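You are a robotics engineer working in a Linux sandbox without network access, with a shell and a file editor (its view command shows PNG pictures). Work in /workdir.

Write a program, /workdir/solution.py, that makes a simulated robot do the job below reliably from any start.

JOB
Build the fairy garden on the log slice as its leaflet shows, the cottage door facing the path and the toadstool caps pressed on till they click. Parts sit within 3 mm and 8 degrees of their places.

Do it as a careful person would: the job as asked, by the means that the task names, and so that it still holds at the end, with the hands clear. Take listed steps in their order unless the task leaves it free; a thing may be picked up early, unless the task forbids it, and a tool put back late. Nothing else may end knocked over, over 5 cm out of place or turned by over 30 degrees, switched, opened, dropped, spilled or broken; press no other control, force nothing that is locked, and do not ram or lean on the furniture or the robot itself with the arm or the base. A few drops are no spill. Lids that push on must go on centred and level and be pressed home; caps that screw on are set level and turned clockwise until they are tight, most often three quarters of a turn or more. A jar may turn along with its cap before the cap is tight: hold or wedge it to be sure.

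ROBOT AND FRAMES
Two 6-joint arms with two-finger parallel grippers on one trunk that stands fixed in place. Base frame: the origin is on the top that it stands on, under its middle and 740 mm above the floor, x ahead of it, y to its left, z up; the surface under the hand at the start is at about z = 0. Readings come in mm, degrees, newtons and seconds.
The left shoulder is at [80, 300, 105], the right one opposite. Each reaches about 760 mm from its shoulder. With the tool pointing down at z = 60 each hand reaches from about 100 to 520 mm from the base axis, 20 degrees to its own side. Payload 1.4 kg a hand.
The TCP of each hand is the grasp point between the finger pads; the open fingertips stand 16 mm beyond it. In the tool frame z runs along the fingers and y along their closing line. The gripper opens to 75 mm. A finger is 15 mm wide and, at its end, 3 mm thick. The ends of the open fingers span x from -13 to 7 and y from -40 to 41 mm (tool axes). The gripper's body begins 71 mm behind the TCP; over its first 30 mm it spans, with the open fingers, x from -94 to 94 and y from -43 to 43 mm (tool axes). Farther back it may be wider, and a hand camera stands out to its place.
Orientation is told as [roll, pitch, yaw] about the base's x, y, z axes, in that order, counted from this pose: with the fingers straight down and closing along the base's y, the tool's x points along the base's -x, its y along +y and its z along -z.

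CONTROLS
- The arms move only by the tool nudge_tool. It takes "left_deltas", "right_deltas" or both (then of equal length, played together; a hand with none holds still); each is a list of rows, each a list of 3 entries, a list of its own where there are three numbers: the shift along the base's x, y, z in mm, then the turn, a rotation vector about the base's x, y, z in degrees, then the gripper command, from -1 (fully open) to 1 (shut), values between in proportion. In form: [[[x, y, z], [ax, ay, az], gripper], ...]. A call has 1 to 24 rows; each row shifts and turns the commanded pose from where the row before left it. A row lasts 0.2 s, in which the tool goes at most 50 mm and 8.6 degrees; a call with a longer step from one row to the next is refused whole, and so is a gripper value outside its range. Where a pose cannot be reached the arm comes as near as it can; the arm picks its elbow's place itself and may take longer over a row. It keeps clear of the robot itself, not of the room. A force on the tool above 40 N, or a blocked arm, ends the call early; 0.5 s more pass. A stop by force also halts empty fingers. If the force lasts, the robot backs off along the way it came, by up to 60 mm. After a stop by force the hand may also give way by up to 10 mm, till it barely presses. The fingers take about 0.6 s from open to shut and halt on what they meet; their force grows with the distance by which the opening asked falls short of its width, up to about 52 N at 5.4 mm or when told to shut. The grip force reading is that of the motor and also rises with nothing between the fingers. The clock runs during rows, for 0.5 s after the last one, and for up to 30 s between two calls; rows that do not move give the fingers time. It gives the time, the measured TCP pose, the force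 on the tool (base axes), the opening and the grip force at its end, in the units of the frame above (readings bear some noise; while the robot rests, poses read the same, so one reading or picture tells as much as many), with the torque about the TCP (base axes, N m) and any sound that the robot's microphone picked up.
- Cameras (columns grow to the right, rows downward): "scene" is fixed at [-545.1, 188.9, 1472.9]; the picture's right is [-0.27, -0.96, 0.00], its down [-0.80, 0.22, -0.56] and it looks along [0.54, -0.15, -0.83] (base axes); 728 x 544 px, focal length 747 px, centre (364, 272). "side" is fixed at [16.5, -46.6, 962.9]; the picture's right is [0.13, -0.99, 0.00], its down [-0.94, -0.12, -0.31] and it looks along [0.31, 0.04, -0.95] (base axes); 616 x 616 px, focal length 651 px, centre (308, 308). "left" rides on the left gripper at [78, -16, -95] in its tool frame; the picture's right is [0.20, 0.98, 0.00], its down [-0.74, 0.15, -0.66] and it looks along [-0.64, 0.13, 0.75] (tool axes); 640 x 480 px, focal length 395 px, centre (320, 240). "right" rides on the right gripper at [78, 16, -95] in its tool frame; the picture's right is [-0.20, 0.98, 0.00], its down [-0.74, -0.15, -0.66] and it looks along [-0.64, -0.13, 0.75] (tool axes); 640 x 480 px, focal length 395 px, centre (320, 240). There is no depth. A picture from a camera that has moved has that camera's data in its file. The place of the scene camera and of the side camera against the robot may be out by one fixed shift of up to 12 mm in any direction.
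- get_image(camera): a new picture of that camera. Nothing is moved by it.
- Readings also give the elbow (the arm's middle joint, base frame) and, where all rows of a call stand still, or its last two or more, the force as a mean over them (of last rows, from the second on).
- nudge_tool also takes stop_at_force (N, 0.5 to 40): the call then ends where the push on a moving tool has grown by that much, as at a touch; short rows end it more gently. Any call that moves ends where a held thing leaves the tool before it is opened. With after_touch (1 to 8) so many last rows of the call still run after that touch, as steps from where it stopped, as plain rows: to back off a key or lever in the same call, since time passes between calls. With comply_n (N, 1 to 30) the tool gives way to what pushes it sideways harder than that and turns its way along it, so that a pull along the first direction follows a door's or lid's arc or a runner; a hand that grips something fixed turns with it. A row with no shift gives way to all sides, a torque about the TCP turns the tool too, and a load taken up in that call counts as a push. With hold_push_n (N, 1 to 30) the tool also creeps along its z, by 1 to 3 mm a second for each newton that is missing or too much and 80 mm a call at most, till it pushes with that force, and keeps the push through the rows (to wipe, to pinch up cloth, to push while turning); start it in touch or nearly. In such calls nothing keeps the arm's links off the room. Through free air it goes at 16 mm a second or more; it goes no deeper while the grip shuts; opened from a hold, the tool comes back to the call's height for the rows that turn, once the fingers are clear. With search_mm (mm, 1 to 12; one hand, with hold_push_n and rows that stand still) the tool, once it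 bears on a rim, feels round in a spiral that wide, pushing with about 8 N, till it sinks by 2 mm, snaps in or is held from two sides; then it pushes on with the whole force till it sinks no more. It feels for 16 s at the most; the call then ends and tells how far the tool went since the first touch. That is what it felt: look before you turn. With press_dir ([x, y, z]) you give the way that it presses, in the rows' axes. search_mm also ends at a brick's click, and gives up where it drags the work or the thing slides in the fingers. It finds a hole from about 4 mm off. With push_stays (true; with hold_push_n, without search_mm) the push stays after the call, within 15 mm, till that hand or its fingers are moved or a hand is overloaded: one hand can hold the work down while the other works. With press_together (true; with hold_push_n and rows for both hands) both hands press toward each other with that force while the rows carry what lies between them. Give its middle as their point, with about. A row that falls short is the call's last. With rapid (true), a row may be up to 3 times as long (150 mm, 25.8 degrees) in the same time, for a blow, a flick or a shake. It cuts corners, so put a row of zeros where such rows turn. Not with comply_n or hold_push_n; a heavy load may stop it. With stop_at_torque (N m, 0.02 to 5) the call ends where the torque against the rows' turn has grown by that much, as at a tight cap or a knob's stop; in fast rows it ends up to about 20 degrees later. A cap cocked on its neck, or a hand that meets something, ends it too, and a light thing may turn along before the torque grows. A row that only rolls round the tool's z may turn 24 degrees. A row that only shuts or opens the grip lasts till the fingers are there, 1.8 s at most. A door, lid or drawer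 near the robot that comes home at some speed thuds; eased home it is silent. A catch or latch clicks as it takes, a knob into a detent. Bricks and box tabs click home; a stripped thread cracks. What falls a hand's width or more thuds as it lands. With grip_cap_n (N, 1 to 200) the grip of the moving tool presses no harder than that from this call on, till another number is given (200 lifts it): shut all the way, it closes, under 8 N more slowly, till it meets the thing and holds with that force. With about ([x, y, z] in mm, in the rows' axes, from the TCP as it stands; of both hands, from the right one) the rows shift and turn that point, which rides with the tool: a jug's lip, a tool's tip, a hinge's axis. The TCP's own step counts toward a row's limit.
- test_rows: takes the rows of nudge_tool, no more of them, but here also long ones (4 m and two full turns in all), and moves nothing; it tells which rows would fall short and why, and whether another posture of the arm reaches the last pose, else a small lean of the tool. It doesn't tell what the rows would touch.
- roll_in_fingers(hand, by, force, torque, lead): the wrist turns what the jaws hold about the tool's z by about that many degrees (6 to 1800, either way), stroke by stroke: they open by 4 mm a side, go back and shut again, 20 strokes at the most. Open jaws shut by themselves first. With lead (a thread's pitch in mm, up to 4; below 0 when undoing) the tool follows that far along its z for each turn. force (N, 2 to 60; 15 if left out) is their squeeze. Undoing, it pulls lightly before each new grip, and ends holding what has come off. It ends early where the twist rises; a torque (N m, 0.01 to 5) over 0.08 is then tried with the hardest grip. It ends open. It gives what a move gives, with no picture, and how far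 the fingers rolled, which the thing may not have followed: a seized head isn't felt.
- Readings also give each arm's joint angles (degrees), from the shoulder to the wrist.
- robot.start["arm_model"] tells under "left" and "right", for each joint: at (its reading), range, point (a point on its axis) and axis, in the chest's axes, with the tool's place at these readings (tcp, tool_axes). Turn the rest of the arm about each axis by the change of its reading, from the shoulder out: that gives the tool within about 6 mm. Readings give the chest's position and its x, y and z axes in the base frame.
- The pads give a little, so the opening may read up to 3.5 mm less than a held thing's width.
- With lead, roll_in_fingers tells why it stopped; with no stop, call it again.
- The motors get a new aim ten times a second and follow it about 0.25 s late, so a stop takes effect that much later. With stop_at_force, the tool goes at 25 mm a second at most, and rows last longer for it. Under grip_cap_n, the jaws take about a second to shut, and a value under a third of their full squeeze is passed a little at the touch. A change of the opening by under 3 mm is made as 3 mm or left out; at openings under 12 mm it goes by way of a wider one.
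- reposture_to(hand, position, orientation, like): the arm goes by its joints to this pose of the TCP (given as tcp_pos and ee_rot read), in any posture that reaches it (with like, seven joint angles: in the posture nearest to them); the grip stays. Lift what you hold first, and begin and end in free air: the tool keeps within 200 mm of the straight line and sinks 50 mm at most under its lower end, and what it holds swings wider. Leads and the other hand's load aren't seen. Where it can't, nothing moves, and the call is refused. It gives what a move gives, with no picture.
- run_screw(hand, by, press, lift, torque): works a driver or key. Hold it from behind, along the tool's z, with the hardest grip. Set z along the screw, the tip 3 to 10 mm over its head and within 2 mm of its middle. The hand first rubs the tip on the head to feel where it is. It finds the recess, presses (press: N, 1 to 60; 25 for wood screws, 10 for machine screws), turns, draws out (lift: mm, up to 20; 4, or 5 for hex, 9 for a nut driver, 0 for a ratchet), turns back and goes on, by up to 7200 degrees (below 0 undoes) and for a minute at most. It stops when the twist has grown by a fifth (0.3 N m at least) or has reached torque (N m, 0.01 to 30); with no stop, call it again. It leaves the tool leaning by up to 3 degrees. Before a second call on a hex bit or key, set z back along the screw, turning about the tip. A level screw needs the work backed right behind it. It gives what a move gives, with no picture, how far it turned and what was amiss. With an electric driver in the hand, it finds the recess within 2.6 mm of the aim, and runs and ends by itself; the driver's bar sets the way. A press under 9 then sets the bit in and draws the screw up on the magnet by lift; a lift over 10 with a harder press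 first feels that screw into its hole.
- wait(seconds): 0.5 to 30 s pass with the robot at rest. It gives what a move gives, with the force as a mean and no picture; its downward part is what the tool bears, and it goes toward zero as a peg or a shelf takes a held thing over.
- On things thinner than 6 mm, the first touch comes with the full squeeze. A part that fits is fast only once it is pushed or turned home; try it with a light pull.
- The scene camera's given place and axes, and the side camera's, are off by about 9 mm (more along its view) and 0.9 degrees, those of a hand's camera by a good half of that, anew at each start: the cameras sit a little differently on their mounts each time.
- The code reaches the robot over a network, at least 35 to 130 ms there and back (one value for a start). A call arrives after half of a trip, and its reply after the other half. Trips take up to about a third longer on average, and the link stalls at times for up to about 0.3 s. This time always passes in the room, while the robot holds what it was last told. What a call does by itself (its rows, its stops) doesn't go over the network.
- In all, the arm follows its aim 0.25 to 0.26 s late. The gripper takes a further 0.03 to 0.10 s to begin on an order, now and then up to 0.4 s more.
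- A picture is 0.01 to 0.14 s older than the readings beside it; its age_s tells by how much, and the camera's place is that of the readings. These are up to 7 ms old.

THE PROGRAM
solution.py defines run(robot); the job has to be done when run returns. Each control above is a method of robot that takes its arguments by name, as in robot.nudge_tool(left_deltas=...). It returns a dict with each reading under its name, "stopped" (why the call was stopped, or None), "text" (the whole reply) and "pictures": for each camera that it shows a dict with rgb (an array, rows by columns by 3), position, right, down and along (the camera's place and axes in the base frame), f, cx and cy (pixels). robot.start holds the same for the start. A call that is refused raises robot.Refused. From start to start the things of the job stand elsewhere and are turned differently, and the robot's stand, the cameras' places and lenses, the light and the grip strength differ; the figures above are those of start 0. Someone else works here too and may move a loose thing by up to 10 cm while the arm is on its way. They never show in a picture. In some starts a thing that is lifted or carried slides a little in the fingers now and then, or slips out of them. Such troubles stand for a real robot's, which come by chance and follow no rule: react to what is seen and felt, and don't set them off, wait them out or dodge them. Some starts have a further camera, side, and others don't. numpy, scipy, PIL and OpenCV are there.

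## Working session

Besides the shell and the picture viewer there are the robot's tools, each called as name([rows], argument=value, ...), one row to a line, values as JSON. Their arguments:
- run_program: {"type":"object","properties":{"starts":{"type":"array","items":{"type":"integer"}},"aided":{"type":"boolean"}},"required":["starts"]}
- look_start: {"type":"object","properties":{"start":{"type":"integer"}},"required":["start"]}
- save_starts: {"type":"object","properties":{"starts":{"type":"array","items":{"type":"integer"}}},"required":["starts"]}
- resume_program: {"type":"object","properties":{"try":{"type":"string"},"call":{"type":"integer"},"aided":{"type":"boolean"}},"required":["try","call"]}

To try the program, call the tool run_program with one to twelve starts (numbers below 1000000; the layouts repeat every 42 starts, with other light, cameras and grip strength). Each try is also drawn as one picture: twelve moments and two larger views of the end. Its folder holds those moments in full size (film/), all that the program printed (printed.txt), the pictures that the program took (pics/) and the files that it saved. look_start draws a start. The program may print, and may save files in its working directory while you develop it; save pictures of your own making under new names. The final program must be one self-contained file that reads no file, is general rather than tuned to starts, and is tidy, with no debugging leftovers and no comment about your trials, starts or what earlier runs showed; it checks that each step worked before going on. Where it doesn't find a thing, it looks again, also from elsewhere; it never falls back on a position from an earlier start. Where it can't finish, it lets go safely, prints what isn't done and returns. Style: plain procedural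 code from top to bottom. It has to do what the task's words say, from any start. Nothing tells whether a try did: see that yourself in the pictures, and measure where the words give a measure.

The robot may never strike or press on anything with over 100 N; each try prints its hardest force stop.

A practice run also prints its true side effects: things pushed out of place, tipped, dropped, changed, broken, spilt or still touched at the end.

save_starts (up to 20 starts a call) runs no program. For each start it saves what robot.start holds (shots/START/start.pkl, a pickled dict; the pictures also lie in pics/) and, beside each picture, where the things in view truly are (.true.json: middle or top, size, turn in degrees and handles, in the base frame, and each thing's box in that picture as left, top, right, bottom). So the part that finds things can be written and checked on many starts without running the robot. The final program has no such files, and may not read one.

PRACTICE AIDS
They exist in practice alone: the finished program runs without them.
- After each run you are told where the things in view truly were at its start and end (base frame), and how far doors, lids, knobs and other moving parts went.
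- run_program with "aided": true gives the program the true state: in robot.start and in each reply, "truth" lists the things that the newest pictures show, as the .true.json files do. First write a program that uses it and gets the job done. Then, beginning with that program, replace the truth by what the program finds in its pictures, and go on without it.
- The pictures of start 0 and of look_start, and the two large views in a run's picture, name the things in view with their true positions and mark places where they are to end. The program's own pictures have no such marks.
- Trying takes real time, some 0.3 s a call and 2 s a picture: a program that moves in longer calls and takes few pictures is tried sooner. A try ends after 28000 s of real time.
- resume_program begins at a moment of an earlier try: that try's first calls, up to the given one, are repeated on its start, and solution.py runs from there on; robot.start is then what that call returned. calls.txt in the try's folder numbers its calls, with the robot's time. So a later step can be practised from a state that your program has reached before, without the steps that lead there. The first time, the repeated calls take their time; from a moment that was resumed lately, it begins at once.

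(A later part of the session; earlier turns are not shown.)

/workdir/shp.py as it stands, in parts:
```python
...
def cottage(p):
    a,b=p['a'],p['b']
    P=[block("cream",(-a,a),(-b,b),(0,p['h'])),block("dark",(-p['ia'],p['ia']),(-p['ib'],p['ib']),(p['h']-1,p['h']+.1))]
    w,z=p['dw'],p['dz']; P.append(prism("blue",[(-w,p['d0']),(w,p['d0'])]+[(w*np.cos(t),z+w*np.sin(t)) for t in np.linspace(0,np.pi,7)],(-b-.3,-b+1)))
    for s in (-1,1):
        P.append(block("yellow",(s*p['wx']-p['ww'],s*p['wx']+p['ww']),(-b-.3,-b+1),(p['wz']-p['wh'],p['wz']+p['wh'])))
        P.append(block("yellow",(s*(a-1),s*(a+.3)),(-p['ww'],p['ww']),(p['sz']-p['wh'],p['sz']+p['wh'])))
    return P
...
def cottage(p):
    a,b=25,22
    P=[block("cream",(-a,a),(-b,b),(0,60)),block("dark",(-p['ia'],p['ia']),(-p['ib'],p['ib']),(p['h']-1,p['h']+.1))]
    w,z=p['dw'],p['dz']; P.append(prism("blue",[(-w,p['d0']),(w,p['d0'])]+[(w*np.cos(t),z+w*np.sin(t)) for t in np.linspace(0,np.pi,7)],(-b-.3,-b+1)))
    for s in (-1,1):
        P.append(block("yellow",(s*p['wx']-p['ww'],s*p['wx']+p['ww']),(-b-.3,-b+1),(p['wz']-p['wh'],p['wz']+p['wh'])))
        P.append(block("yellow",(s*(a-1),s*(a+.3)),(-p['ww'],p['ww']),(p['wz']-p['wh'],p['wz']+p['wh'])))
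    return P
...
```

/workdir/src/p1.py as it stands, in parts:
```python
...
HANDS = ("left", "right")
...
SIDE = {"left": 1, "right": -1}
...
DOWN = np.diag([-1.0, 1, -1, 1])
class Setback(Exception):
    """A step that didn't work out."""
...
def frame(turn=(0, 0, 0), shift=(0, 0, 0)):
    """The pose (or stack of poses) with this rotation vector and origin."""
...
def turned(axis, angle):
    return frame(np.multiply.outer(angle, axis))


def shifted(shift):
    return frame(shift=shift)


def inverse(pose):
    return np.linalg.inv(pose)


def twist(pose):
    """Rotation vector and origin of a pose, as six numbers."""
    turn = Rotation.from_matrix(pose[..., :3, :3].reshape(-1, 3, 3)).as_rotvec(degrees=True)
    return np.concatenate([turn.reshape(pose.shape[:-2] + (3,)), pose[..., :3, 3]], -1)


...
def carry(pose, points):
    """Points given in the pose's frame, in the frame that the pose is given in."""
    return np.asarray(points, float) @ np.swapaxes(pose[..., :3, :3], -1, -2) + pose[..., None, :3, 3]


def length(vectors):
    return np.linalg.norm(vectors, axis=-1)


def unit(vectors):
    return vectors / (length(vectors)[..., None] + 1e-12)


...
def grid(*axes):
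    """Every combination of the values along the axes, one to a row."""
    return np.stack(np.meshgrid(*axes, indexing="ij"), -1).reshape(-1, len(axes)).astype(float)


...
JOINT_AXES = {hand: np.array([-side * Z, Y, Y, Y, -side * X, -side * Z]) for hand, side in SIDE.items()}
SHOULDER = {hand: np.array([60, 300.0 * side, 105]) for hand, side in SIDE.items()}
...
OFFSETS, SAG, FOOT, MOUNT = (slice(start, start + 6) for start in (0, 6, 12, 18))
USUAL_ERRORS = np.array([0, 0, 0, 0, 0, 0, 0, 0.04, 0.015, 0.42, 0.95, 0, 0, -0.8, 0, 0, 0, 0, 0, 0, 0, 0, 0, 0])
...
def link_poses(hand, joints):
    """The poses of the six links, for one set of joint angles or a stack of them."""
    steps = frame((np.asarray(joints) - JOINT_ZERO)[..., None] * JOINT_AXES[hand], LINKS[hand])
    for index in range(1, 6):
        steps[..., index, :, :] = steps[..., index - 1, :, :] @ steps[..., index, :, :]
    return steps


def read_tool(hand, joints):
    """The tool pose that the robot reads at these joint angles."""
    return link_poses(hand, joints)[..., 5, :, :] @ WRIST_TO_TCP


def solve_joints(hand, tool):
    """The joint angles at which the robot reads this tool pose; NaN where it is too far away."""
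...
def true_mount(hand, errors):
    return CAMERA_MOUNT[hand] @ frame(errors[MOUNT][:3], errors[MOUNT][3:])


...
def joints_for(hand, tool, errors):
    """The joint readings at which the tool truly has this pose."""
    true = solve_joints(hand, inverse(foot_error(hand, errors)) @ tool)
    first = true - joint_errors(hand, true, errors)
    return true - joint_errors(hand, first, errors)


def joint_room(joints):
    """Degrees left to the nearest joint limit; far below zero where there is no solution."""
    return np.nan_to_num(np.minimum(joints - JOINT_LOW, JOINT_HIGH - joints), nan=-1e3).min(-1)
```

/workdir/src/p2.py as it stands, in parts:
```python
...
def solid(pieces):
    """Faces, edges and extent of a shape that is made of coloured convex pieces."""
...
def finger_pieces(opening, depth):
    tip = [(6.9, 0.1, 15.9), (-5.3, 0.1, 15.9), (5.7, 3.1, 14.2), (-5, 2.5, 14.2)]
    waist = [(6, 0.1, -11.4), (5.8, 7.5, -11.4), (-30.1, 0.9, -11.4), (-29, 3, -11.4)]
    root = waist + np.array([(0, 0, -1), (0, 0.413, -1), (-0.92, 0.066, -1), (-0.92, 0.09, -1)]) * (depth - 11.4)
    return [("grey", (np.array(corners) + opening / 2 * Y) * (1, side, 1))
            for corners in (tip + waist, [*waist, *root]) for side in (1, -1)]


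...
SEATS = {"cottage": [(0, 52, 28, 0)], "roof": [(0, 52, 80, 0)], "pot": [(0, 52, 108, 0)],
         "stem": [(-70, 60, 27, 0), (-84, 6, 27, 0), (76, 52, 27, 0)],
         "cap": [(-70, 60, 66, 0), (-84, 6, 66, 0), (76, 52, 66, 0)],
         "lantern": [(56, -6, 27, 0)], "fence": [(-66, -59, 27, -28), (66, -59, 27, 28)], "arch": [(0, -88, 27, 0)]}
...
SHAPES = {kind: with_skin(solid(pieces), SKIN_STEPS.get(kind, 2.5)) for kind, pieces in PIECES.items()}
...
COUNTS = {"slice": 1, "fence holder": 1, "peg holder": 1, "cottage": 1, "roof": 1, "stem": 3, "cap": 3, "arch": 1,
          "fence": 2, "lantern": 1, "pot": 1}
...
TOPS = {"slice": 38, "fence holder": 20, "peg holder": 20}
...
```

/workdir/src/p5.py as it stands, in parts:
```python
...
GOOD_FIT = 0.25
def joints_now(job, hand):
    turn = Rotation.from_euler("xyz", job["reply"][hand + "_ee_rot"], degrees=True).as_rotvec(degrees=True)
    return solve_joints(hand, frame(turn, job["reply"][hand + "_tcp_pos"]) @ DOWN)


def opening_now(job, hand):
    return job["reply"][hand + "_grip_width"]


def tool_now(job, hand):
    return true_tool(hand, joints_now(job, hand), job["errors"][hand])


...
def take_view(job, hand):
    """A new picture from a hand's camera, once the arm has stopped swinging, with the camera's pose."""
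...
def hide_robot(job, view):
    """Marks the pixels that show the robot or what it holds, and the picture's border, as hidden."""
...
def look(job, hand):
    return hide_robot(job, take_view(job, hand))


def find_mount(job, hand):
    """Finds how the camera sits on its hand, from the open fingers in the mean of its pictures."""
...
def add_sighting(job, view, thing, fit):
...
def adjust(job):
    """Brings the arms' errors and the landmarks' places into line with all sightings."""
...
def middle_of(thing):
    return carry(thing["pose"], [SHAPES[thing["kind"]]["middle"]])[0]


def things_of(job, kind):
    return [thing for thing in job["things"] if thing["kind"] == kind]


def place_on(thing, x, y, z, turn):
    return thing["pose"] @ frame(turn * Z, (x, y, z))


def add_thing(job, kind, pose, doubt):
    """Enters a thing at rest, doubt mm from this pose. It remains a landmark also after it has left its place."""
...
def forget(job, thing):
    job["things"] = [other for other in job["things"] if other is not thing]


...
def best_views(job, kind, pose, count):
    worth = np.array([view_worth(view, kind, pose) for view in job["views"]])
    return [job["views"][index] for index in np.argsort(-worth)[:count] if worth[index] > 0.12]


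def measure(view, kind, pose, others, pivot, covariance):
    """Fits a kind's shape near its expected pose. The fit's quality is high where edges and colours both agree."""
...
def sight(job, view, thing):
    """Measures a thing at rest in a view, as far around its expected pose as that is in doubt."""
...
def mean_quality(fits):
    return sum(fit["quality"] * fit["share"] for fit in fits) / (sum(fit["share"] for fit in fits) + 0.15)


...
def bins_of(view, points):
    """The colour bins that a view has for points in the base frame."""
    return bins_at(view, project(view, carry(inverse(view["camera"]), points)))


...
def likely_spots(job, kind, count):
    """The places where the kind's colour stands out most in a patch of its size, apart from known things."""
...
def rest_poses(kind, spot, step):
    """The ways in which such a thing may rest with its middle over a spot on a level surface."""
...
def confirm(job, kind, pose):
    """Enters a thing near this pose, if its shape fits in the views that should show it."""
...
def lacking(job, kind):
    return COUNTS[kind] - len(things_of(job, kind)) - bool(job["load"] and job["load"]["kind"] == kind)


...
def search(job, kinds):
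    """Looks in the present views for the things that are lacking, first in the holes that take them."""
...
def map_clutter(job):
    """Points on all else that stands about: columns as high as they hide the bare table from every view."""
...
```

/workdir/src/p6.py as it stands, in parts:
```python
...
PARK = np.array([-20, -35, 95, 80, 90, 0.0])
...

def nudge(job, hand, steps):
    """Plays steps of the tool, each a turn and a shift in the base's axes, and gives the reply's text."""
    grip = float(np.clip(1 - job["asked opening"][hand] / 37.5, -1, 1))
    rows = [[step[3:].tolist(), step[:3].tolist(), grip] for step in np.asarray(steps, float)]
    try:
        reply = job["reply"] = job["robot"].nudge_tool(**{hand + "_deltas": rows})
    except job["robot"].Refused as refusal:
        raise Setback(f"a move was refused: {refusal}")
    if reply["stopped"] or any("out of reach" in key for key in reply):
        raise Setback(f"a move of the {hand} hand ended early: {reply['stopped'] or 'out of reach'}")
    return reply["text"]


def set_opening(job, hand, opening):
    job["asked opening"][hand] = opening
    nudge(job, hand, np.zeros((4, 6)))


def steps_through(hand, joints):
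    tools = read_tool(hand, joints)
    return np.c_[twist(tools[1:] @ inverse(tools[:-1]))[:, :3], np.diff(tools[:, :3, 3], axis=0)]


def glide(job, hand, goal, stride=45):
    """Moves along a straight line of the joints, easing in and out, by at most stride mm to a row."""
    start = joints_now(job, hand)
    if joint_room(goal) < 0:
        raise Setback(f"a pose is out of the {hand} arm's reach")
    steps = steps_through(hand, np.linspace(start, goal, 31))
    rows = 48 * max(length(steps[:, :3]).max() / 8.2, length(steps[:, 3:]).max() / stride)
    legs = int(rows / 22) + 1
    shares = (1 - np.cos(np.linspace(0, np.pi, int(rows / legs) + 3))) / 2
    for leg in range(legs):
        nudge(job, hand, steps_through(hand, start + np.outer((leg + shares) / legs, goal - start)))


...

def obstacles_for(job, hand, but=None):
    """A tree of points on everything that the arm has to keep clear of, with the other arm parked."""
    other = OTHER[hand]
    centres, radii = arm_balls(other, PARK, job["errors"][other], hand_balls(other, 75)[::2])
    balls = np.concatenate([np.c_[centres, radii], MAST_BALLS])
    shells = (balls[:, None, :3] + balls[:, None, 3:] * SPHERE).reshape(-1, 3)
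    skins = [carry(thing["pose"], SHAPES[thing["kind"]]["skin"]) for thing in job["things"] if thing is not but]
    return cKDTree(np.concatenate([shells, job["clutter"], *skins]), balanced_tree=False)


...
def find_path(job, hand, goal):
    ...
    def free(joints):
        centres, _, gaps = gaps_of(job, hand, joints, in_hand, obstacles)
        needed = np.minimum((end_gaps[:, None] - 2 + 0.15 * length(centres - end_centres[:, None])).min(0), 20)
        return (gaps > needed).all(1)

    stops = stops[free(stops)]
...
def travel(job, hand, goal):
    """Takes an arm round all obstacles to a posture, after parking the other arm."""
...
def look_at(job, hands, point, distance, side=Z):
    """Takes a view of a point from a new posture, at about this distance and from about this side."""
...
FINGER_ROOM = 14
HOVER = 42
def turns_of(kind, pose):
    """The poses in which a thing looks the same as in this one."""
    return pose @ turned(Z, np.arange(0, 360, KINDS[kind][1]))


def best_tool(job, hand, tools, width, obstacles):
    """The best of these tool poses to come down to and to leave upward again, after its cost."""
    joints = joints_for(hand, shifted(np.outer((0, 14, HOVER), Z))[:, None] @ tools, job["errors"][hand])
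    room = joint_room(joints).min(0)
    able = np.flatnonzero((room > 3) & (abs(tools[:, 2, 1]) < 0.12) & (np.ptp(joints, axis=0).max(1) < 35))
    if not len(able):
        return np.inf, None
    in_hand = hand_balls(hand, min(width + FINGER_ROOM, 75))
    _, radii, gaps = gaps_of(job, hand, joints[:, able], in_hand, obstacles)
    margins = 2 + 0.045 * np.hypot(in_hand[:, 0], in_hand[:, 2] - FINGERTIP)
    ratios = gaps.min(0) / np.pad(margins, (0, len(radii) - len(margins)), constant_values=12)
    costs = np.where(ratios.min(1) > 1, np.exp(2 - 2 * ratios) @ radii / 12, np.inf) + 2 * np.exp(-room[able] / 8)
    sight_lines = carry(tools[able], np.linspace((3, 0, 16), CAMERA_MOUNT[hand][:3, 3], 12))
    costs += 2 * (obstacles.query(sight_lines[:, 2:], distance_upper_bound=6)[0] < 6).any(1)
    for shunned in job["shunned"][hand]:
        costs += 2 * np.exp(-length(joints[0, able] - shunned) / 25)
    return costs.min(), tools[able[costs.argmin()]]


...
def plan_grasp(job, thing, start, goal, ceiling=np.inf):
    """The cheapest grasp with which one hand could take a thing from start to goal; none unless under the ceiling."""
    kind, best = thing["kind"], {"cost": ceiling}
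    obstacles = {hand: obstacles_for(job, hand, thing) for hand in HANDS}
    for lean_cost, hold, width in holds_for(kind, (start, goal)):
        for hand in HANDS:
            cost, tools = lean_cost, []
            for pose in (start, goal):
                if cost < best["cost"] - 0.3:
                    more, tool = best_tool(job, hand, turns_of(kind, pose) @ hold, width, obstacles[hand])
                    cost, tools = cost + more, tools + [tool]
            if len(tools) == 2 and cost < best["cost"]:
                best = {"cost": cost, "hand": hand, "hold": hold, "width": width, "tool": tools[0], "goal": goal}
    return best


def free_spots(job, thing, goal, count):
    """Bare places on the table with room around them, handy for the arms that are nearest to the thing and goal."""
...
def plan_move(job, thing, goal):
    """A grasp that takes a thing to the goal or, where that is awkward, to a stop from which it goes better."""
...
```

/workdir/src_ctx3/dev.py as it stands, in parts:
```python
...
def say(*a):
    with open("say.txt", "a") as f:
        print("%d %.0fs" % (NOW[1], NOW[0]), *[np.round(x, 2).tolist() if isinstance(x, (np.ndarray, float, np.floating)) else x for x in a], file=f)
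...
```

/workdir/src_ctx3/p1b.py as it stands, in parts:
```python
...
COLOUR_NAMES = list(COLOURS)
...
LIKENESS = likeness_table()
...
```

```bash
cd /workdir; cp -r src src_ctx4; python - <<'E'
import re
s=open('src/p6.py').read()
a=s.index('def nudge('); b=s.index('def set_opening')
s=s[:a]+'''def nudge(job, hand, steps):
    """Plays steps of the tool, each a turn and a shift in the base's axes, and counts the clicks that are heard."""
    grip = float(np.clip(1 - job["asked opening"][hand] / 37.5, -1, 1))
    rows = [[step[3:].tolist(), step[:3].tolist(), grip] for step in np.asarray(steps, float)]
    try:
        reply = job["reply"] = job["robot"].nudge_tool(**{hand + "_deltas": rows})
    except job["robot"].Refused as refusal:
        raise Setback(f"a move was refused: {refusal}")
    job["clicks"] += "snap" in reply["text"]
    if "heard" in reply["text"]: say("heard", reply["text"].split("heard")[1][:60])
    if reply["stopped"] or any("out of reach" in key for key in reply):
        raise Setback(f"a move of the {hand} hand ended early: {reply['stopped'] or 'out of reach'}")


'''+s[b:]
a=s.index('def glide('); b=s.index('def obstacles_for')
s=s[:a]+'''def eased(rows):
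    """The shares of a way that are covered after each row, starting and ending gently."""
    return (1 - np.cos(np.linspace(0, np.pi, int(rows) + 3))) / 2


def glide(job, hand, goal):
    """Moves along a straight line of the joints."""
    start = joints_now(job, hand)
    steps = steps_through(hand, np.linspace(start, goal, 31))
    rows = 48 * max(length(steps[:, :3]).max() / 8.2, length(steps[:, 3:]).max() / 45)
    legs = int(rows / 22) + 1
    for leg in range(legs):
        nudge(job, hand, steps_through(hand, start + np.outer((leg + eased(rows / legs)) / legs, goal - start)))


def move_tool(job, hand, tool):
    """Moves the tool slowly along a short, straight line."""
    goal = joints_for(hand, tool, job["errors"][hand])
    if joint_room(goal) < 0:
        raise Setback(f"a pose is out of the {hand} arm's reach")
    step = steps_through(hand, np.array([joints_now(job, hand), goal]))[0]
    nudge(job, hand, np.outer(np.diff(eased(length(step * (3, 3, 3, 1, 1, 1)) / 7)), step))


'''+s[b:]
s=s.replace('''        return (gaps > needed).all(1)
''','''        return (gaps > needed).all(1) & (centres[..., 2].min(1) > min(end_centres[..., 2].min() - 3, 80))
''')
s=s.replace('def best_tool(job, hand, tools, width, obstacles):','def best_tool(job, hand, tools, width, obstacles, care=1.0):')
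s=s.replace('np.where(ratios.min(1) > 1, np.exp(2 - 2 * ratios) @ radii / 12, np.inf) + 2','np.where(ratios.min(1) > care, np.exp(2 - 2 * ratios) @ radii / 12, np.inf) + 2')
s=s.replace('''{"cost": cost, "hand": hand, "hold": hold, "width": width, "tool": tools[0], "goal": goal}''','''{"cost": cost, "hand": hand, "width": width, "tool": tools[0], "goal": goal}''')
open('src/p6.py','w').write(s)
E
cat > src/p7.py <<'E'


# ---------------------------------------------------------------- handling

# How deep each kind goes into its seat, and the thing that the seat is measured from.
ENTRIES = {"cottage": (10, "slice"), "roof": (8, "cottage"), "pot": (10, "roof"), "stem": (11, "slice"),
           "cap": (8, "slice"), "lantern": (11, "slice"), "fence": (11, "slice"), "arch": (11, "slice")}
# Where to feel for a seat, in mm along and across the line of sight.
TRIES = ((0, 0), (0, 0), (1.4, 0), (-1.4, 0), (0, 1.2), (0, -1.2))
# Degrees that the joints give to a N m.
JOINT_GIVE = np.array([0.72, 0.72, 0.72, 5.7, 5.7, 5.7])


def observe(job, view, thing):
    """The pose at which a view shows a thing at rest; the expected one if the view hardly shows it."""
    fit = sight(job, view, thing)
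    say("observe", thing["kind"], fit["quality"], fit["edges"], fit["share"], fit["count"], fit.get("change"))
    if fit["share"] < 0.1:
        return thing["pose"]
    if fit["quality"] < GOOD_FIT or length(fit["change"][3:]) > 6:
        raise Setback(f"the {thing['kind']} isn't where it was")
    add_sighting(job, view, thing, fit)
    return view["camera"] @ fit["pose"]


def look_with_load(job):
    """A view from the hand with the load, in which the load's pose in the fingers is measured anew."""
    load = job["load"]
    hand, kind = load["hand"], load["kind"]
    view = take_view(job, hand)
    if view["opening"] < 1.5:
        job["load"] = None
        raise Setback(f"the {kind} slipped out of the fingers")
    tool = inverse(true_mount(hand, job["errors"][hand]))
    fingers = [(solid(finger_pieces(view["opening"], 62)), tool)]
    fit = measure(view, kind, tool @ load["pose"], fingers, tool, np.diag([0.7, 3, 0.7, 2, 0.5, 1.5]) ** 2)
    if fit["quality"] < 2 * GOOD_FIT:
        covariance = np.diag([2, 6, 2, 4, 1, 4]) ** 2
        fits = [measure(view, kind, tool @ turned(Y, turn) @ load["pose"], fingers, tool, covariance)
                for turn in range(-24, 25, 8)]
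        say("wide", np.array([f["quality"] for f in [fit] + fits]))
        fit = max([fit] + fits, key=lambda other: other["quality"] + 0.05 * (other is fit))
    say("load", kind, fit["quality"], fit["edges"], fit["share"], fit["count"], twist(inverse(tool) @ fit["pose"] @ inverse(load["pose"])), view["opening"])
    if fit["quality"] < GOOD_FIT:
        raise Setback(f"the {kind} wasn't made out in the fingers")
    load["pose"] = inverse(tool) @ fit["pose"]
    return hide_robot(job, view)


def rise(job, hand):
    move_tool(job, hand, shifted(HOVER * Z) @ tool_now(job, hand))


def pick_up(job, thing, grasp):
    """Comes down round a thing, guided by the camera, grips it and lifts it."""
    hand, kind, width = grasp["hand"], thing["kind"], grasp["width"]
    hold, opening = inverse(thing["pose"]) @ grasp["tool"], min(width + FINGER_ROOM, 75)
    job["focus"] = middle_of(thing)
    set_opening(job, hand, min(opening, job["asked opening"][hand]))
    travel(job, hand, joints_for(hand, shifted(HOVER * Z) @ grasp["tool"], job["errors"][hand]))
    set_opening(job, hand, opening)
    for height in (12, 0):
        pose = observe(job, look(job, hand), thing)
        move_tool(job, hand, shifted(height * Z) @ pose @ hold)
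    hold = inverse(pose) @ tool_now(job, hand)
    set_opening(job, hand, 0)
    say("gripped", kind, width, opening_now(job, hand), twist(inverse(tool_now(job, hand)) @ pose @ hold))
    if not width - 4.5 < opening_now(job, hand) < width + 3:
        set_opening(job, hand, opening)
        raise Setback(f"the fingers didn't shut on the {kind} as they should")
    forget(job, thing)
    pose = inverse(hold)
    job["load"] = {"hand": hand, "kind": kind, "width": width, "setbacks": 0,
                   "pose": shifted(-carry(pose, [SHAPES[kind]["middle"]])[0] * Y) @ pose}
    rise(job, hand)
    look_with_load(job)


def hover_over(job, poses):
    """Carries the load to a place above the handiest of these poses, and gives that pose."""
    load = job["load"]
    hand = load["hand"]
    cost, tool = best_tool(job, hand, poses @ inverse(load["pose"]), load["width"], obstacles_for(job, hand), 0.5)
    if cost == np.inf:
        raise Setback(f"the {load['kind']} can't be put there as it is held")
    job["focus"] = (tool @ load["pose"])[:3, 3]
    travel(job, hand, joints_for(hand, shifted(HOVER * Z) @ tool, job["errors"][hand]))
    return tool @ load["pose"]


def move_load(job, pose):
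    move_tool(job, job["load"]["hand"], pose @ inverse(job["load"]["pose"]))


def load_misses(job, pose):
    """How far the corners of the load's foot are from where this pose has them."""
    corners = SHAPES[job["load"]["kind"]]["corners"]
    foot = corners[corners[:, 2] < 0.5]
    return carry(tool_now(job, job["load"]["hand"]) @ job["load"]["pose"], foot) - carry(pose, foot)


def let_go(job, pose):
    """Opens the fingers, leaves the load at this pose and checks that it has stayed there."""
    load, job["load"] = job["load"], None
    thing = add_thing(job, load["kind"], pose, 1.5)
    set_opening(job, load["hand"], min(load["width"] + FINGER_ROOM, 75))
    rise(job, load["hand"])
    observe(job, look(job, load["hand"]), thing)


def put_down(job, poses):
    """Sets the load down on the table, in the handiest of these poses."""
    pose = hover_over(job, poses)
    look_with_load(job)
    move_load(job, shifted(6 * Z) @ pose)
    move_load(job, shifted(-1.5 * Z) @ pose)
    let_go(job, pose)


def press(job, most):
    """Pushes the load straight down, ever harder, till it clicks or with this many newtons, and lets off again.

    The arm is soft, so each joint is aimed as far on as it gives way to such a push."""
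    hand, clicks = job["load"]["hand"], job["clicks"]
    joints = joints_now(job, hand)
    links = link_poses(hand, joints)
    axes = (links[:, :3, :3] @ JOINT_AXES[hand][..., None])[..., 0]
    levers = (read_tool(hand, joints) @ job["load"]["pose"])[:3, 3] - links[:, :3, 3]
    give = (JOINT_GIVE + job["errors"][hand][SAG]) * (np.cross(axes, levers) @ -Z) / 1000
    steps, done = steps_through(hand, joints + np.outer(np.arange(0, 48.1, 1.5), give)), 0
    before = tool_now(job, hand)
    while done < most / 1.5 and job["clicks"] == clicks and length(job["reply"][hand + "_contact_force"]) < 33:
        nudge(job, hand, steps[done:done + 4])
        done += 4
        say("press", 1.5 * done, job["reply"][hand + "_contact_force"], twist(tool_now(job, hand) @ inverse(before))[:3], (tool_now(job, hand) - before)[:3, 3], joints_now(job, hand) - joints, give * 1.5 * done)
    if done:
        nudge(job, hand, -steps[:done][::-1].reshape(-1, 2, 6).sum(1))
    return job["clicks"] > clicks


def insert(job, goal):
    """Lines the load up over its seat by the camera, lowers it in, presses it home and lets go of it."""
    hand, kind = job["load"]["hand"], job["load"]["kind"]
    depth, base_kind = ENTRIES[kind]
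    base = things_of(job, base_kind)[0]
    seat = inverse(base["pose"]) @ hover_over(job, turns_of(kind, goal))
    for along, across in TRIES:
        for number in range(6):
            view = look_with_load(job)
            goal = observe(job, view, base) @ seat
            way = unit((goal - view["camera"])[:3, 3] * (1, 1, 0))
            goal = shifted(along * way + across * np.cross(Z, way)) @ goal
            misses = load_misses(job, shifted((depth + 4) * Z) @ goal)
            say("line up", misses.mean(0), length(misses * (1, 1, 0.3)).max())
            if length(misses * (1, 1, 0.3)).max() < 0.6 + 0.15 * number:
                break
            move_load(job, shifted((depth + 4) * Z) @ goal)
        move_load(job, goal)
        say("lowered", load_misses(job, goal).mean(0), job["reply"][hand + "_contact_force"])
        press(job, 6)
        say("pressed", load_misses(job, goal).mean(0), job["reply"][hand + "_contact_force"])
        if load_misses(job, goal)[:, 2].mean() < depth / 2:
            clicked = kind == "cap" and press(job, 48)
            goal = observe(job, look_with_load(job), base) @ seat
            misses = load_misses(job, goal)
            say("seated", kind, misses.mean(0), misses.mean(0) @ way, misses[:, 2].max(), clicked)
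            if clicked or kind != "cap" and misses[:, 2].max() < 3:
                return let_go(job, base["pose"] @ seat)
        move_tool(job, hand, shifted((depth + 6) * Z) @ tool_now(job, hand))
    raise Setback(f"the {kind} didn't go into its seat")
E
cat > src/p8.py <<'E'


# ---------------------------------------------------------------- looking round

# Postures, high above everything, from which a hand's camera sees its side of the table.
SURVEY = np.array([(-10, -40, 90, 85, 75, 80), (-45, -35, 90, 85, 90, 90), (-50, -25, 95, 85, 35, 110),
                   (-110, -30, 95, 85, 50, 110), (-60, -40, 95, 85, 80, 105), (20, -35, 85, 85, 85, 95),
                   (30, -40, 90, 85, 100, 110), (45, -35, 90, 85, 75, 95), (60, -35, 95, 85, 65, 105),
                   (85, -40, 90, 85, 90, 95), (-20, -35, 90, 85, 105, -95)])


def raise_arm(job, hand):
    """Takes an arm from its starting place straight up and then to its parking place."""
    joints = joints_now(job, hand)
    x, y = read_tool(hand, joints)[:2, 3]
    raised = frame(-SIDE[hand] * joints[0] * Z, (x, y, 315)) @ turned(Y, -38) @ DOWN
    glide(job, hand, np.append(solve_joints(hand, raised)[:5], joints[5]))
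    glide(job, hand, PARK)


def survey(job, scatter):
    """Takes views of the whole table, from postures that are scattered by so many degrees."""
    views = []
    for hand in HANDS:
        for number, joints in enumerate(SURVEY):
            joints = joints + job["random"].uniform(-scatter, scatter, 6) * (1, 0, 0, 0, 1, 0.5)
            (glide if number else travel)(job, hand, joints)
            views.append(take_view(job, hand))
    return views


def find_the_rest(job):
    """Searches the views for what is lacking, and looks closely where its colour shows."""
    search(job, COUNTS)
    for kind in COUNTS:
        for spot in likely_spots(job, kind, 3) if lacking(job, kind) else []:
            if lacking(job, kind) and min(length(spot - shoulder) for shoulder in SHOULDER.values()) < 750:
                look_at(job, HANDS, spot, 260)
                search(job, [kind])


def find_everything(job, first):
    """Surveys the table and maps all that is on it. The first time, the cameras' mounts are measured too."""
    job["views"] = []
    views = survey(job, 0 if first else 10)
    if first:
        for hand in HANDS:
            find_mount(job, hand)
        adjust(job)
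    for view in views:
        hide_robot(job, view)
    search(job, COUNTS)
    if lacking(job, "slice"):
        raise Setback("the log slice wasn't found")
    map_clutter(job)
    find_the_rest(job)
    map_clutter(job)
    say("found", [(t["kind"], middle_of(t).round().tolist()) for t in job["things"]], [k for k in COUNTS if lacking(job, k)])


def take_stock(job, point):
    """Looks afresh round a point, forgets the things that are no longer there and searches for them nearby."""
    job["views"] = []
    for _ in range(3):
        look_at(job, HANDS, point, 280)
    for thing in list(job["things"]):
        fits = [sight(job, view, thing) for view in best_views(job, thing["kind"], thing["pose"], 3)]
        fits = [fit for fit in fits if fit["share"] > 0.3]
        if fits: say("stock", thing["kind"], mean_quality(fits), [(round(float(f["quality"]), 2), round(float(f["share"]), 2)) for f in fits])
        if fits and all(fit["quality"] < GOOD_FIT or length(fit["change"][3:]) > 5 for fit in fits):
            reach = SHAPES[thing["kind"]]["radius"] if thing["kind"] in TOPS else 1
            job["things"] = [other for other in job["things"] if length(middle_of(other) - middle_of(thing)) > reach]
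    find_the_rest(job)


def check_door(job, cottage):
    """Makes sure which wall of the cottage has the door, by looking from further sides till it shows."""
    blue, cream = COLOUR_NAMES.index("blue"), COLOUR_NAMES.index("cream")
    for looks in range(3):
        poses = cottage["pose"] @ turned(Z, np.arange(0, 360, 90))
        doors, scores = carry(poses, grid((-4, 0, 4), [-23], (16, 22, 28))), np.array([0.2, 0, 0.1, 0])
        for view in best_views(job, "cottage", cottage["pose"], 8):
            facing = (unit(doors[:, 4] - view["camera"][:3, 3]) * poses[:, :3, 1]).sum(1)
            likeness = LIKENESS[bins_of(view, doors)].mean(1)
            scores += np.clip(2 * facing - 0.3, 0, 1) * (likeness[:, blue] - likeness[:, cream])
        best = scores.argmax()
        say("door", scores)
        if scores[best] > 0.8 or scores[(best + 2) % 4] < -1.5 and best % 2 == 0 or looks == 2:
            break
        look_at(job, HANDS, middle_of(cottage), 200, Z - poses[best, :3, 1] * (-1) ** looks)
    if best:
        forget(job, cottage)
        confirm(job, "cottage", poses[best])


# ---------------------------------------------------------------- the job

def sits_in(job, thing, seat):
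    offsets = twist(inverse(turns_of(thing["kind"], place_on(things_of(job, "slice")[0], *seat))) @ thing["pose"])
    return ((length(offsets[:, :3]) < 10) & (length(offsets[:, 3:]) < 5)).any()


def open_steps(job):
    """The kinds and seats that are still to be done, in the leaflet's order."""
    return [(kind, seat) for kind, seats in SEATS.items() for seat in seats
            if lacking(job, "slice") or not any(sits_in(job, thing, seat) for thing in things_of(job, kind))]


def loose_things(job, kind):
    return [thing for thing in things_of(job, kind) if not any(sits_in(job, thing, seat) for seat in SEATS[kind])]


def put_aside(job):
    """Sets the load down on a free spot of the table, if need be just as it is held."""
    load = job["load"]
    kind, pose = load["kind"], tool_now(job, load["hand"]) @ load["pose"]
    spots = list(free_spots(job, {"kind": kind, "pose": pose}, pose, 3))
    try:
        put_down(job, np.array([rest for spot in spots for rest in rest_poses(kind, spot, 15)]))
    except Setback:
        if job["load"]:
            held = shifted(-pose[:3, 3] * (1, 1, 0) - carry(pose, SHAPES[kind]["corners"])[:, 2].min() * Z) @ pose
            put_down(job, (shifted(np.array(spots))[:, None] @ turned(Z, np.arange(0, 360, 30)) @ held).reshape(-1, 4, 4))


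def do_step(job, kind, seat):
    """Takes a loose part of this kind to the seat, or to a stop on its way there."""
    say("======", kind, seat)
    if job["load"] and (job["load"]["kind"] != kind or job["load"]["setbacks"] > 2):
        return put_aside(job)
    if not job["load"] and kind == "cottage" and not lacking(job, kind):
        check_door(job, things_of(job, kind)[0])
    if lacking(job, "slice") or not (job["load"] or loose_things(job, kind)):
        find_everything(job, not job["landmarks"])
        if lacking(job, kind):
            raise Setback(f"a {kind} wasn't found")
        return
    job["views"], goal = [], place_on(things_of(job, "slice")[0], *seat)
    if not job["load"]:
        things = loose_things(job, kind)
        thing = min(things, key=lambda thing: len(things) > 1 and plan_grasp(job, thing, thing["pose"], goal)["cost"])
        grasp = plan_move(job, thing, goal)
        say("plan", middle_of(thing), grasp["hand"], grasp["cost"], grasp["width"], np.degrees(np.arcsin(-grasp["tool"][2, 0])), grasp["goal"] is goal)
        pick_up(job, thing, grasp)
        if grasp["goal"] is not goal:
            return put_down(job, turns_of(kind, grasp["goal"]))
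    insert(job, goal)


def back_off(job):
    """After a setback: lifts the hand that was at work, and marks its posture as one to avoid."""
    if job["load"]:
        job["load"]["setbacks"] += 1
    for hand in HANDS:
        job["shunned"][hand].append(joints_now(job, hand))
        if tool_now(job, hand)[2, 3] < 170:
            rise(job, hand)


def run(robot):
    job = {"robot": robot, "reply": robot.start, "random": np.random.default_rng(0), "clicks": 0,
           "errors": {hand: USUAL_ERRORS.copy() for hand in HANDS},
           "usual errors": {hand: USUAL_ERRORS.copy() for hand in HANDS},
           "asked opening": {hand: 75 for hand in HANDS}, "shunned": {hand: [] for hand in HANDS},
           "views": [], "sightings": [], "landmarks": [], "things": [], "clutter": np.zeros((0, 3)),
           "load": None, "focus": None}
    JOB[:] = [job]
    for hand in HANDS:
        raise_arm(job, hand)
    setbacks, shaken, checked = 0, False, False
    while setbacks < MOST_SETBACKS and (open_steps(job) or not checked):
        try:
            if shaken:
                shaken = False
                back_off(job)
                if job["focus"] is not None:
                    take_stock(job, job["focus"])
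            elif open_steps(job):
                checked = False
                do_step(job, *open_steps(job)[0])
            else:
                take_stock(job, middle_of(things_of(job, "slice")[0]))
                checked = True
        except Setback as setback:
            say("SETBACK", setback)
            print("Setback:", setback)
            setbacks, shaken = setbacks + 1, True
    if job["load"]:
        put_aside(job)
    travel(job, "left", PARK)
    print("Not done: " + ", ".join(kind for kind, _ in open_steps(job)) if open_steps(job) else "The garden is built.")


MOST_SETBACKS = 6
E
cat >> src/dev.py <<'E'
JOB = []
E
cat > build.sh <<'E'
#!/bin/bash
cd /workdir/src; cat p1.py p1b.py p2.py p3.py p4.py p5.py p6.py p7.py p8.py dev.py > ../solution.py; python -m py_compile ../solution.py && wc -l ../solution.py
E
chmod +x build.sh; ./build.sh; python -m pyflakes solution.py 2>&1 | head
```

```text
1655 ../solution.py
python3.13: No module named pyflakes
```

run_program(starts=[5,6], aided=true)

```text
start 5: the program ran to its end; ended at 860 s after 762 calls; force stops 0; side effects: none; picture: runs/014_start5/film.png
truly, at the start (base frame, mm): log slice middle [292.0, 32.0, 23.0], turned -94.0 degrees; fairy cottage middle [458.0, -337.0, 30.0], turned -35.0 degrees; cottage roof middle [219.0, -319.0, 19.0], turned 66.0 degrees; chimney pot middle [305.0, 271.0, 17.0], turned -112.0 degrees; toy lantern middle [246.0, 373.0, 49.0], turned -91.0 degrees; toadstool stem middle [175.0, 202.0, 24.0], turned 175.0 degrees; toadstool stem middle [402.0, 279.0, 24.0], turned -13.0 degrees; toadstool stem middle [393.0, 196.0, 24.0], turned -40.0 degrees; picket fence middle [312.0, -178.0, 31.0], turned -103.0 degrees; picket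 fence middle [355.0, -187.0, 31.0], turned -103.0 degrees; rose arch middle [398.0, -197.0, 50.0], turned -103.0 degrees; toadstool cap middle [483.0, 379.0, 10.0], turned 20.0 degrees; toadstool cap middle [138.0, 441.0, 10.0], turned -165.0 degrees; toadstool cap middle [260.0, 512.0, 10.0], turned -87.0 degrees; fence holder middle [355.0, -187.0, 10.0], turned -103.0 degrees; peg holder middle [244.0, 289.0, 10.0], turned -91.0 degrees
truly, at the end (base frame, mm): log slice middle [292.0, 32.0, 23.0], turned -94.0 degrees; fairy cottage middle [344.0, 29.0, 58.0], turned -94.0 degrees; cottage roof middle [344.0, 28.0, 99.0], turned -95.0 degrees; chimney pot middle [344.0, 28.0, 125.0], turned 139.0 degrees; toy lantern middle [282.0, -24.0, 67.0], turned -170.0 degrees; toadstool stem middle [339.0, -48.0, 51.0], turned -171.0 degrees; toadstool stem middle [358.0, 97.0, 51.0], turned -48.0 degrees; toadstool stem middle [305.0, 115.0, 51.0], turned 133.0 degrees; picket fence middle [238.0, 102.0, 49.0], turned -122.0 degrees; picket fence middle [229.0, -30.0, 49.0], turned -66.0 degrees; rose arch middle [204.0, 39.0, 68.0], turned -94.0 degrees; toadstool cap middle [339.0, -48.0, 76.0], turned -26.0 degrees; toadstool cap middle [305.0, 115.0, 76.0], turned 114.0 degrees; toadstool cap middle [358.0, 97.0, 76.0], turned 164.0 degrees; peg holder middle [244.0, 289.0, 10.0], turned -91.0 degrees; fence holder middle [354.0, -187.0, 10.0], turned -102.0 degrees
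Setback: the roof isn't where it was
The garden is built.

start 6: the program ran to its end; ended at 718 s after 594 calls; force stops 0; side effects: fairy stem is still touched; picture: runs/014_start6/film.png
truly, at the start (base frame, mm): log slice middle [332.0, 40.0, 23.0], turned -90.0 degrees; fairy cottage middle [148.0, -33.0, 30.0], turned 111.0 degrees; cottage roof middle [147.0, -140.0, 19.0], turned -141.0 degrees; chimney pot middle [405.0, 189.0, 17.0], turned 147.0 degrees; toy lantern middle [201.0, 399.0, 49.0], turned -99.0 degrees; toadstool stem middle [460.0, 222.0, 24.0], turned 151.0 degrees; toadstool stem middle [461.0, 377.0, 24.0], turned 143.0 degrees; toadstool stem middle [395.0, 372.0, 24.0], turned 49.0 degrees; picket fence middle [314.0, -177.0, 31.0], turned -71.0 degrees; picket fence middle [356.0, -163.0, 31.0], turned -71.0 degrees; rose arch middle [398.0, -149.0, 50.0], turned -71.0 degrees; toadstool cap middle [289.0, 246.0, 10.0], turned -138.0 degrees; toadstool cap middle [418.0, 281.0, 10.0], turned -66.0 degrees; toadstool cap middle [156.0, 172.0, 10.0], turned -96.0 degrees; fence holder middle [356.0, -163.0, 10.0], turned -71.0 degrees; peg holder middle [188.0, 316.0, 10.0], turned -99.0 degrees
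truly, at the end (base frame, mm): log slice middle [332.0, 40.0, 23.0], turned -90.0 degrees; fairy cottage middle [384.0, 40.0, 58.0], turned -90.0 degrees; cottage roof middle [383.0, 41.0, 99.0], turned -90.0 degrees; chimney pot middle [383.0, 40.0, 125.0], turned 117.0 degrees; toy lantern middle [201.0, 399.0, 49.0], turned -99.0 degrees; toadstool stem middle [385.0, -35.0, 94.0], turned 80.0 degrees; toadstool stem middle [338.0, 124.0, 51.0], turned 34.0 degrees; picket fence middle [314.0, -177.0, 31.0], turned -71.0 degrees; picket fence middle [356.0, -163.0, 31.0], turned -71.0 degrees; rose arch middle [398.0, -149.0, 50.0], turned -71.0 degrees; toadstool cap middle [289.0, 246.0, 10.0], turned -138.0 degrees; toadstool cap middle [418.0, 281.0, 10.0], turned -66.0 degrees; toadstool cap middle [156.0, 172.0, 10.0], turned -96.0 degrees; fence holder middle [356.0, -163.0, 10.0], turned -71.0 degrees; fairy garden leaflet middle [628.0, 82.0, 133.0], turned -85.0 degrees; pump barrel middle [303.0, -706.0, 67.0], turned -90.0 degrees
Setback: the stem wasn't made out in the fingers
Setback: the stem wasn't made out in the fingers
Setback: the stem wasn't made out in the fingers
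Setback: the stem wasn't made out in the fingers
Setback: the stem wasn't made out in the fingers
Setback: the stem wasn't made out in the fingers
.py", line 1618, in run
    put_aside(job)
    ~~~~~~~~~^^^^^
  File "solution.py", line 1552, in put_aside
    put_down(job, (shifted(np.array(spots))[:, None] @ turned(Z, np.arange(0, 360, 30)) @ held).reshape(-1, 4, 4))
    ~~~~~~~~^^^^^^^^^^^^^^^^^^^^^^^^^^^^^^^^^^^^^^^^^^^^^^^^^^^^^^^^^^^^^^^^^^^^^^^^^^^^^^^^^^^^^^^^^^^^^^^^^^^^^^
  File "solution.py", line 1372, in put_down
    pose = hover_over(job, poses)
  File "solution.py", line 1344, in hover_over
    raise Setback(f"the {load['kind']} can't be put there as it is held")
<run_path>.Setback: the stem can't be put there as it is held
```

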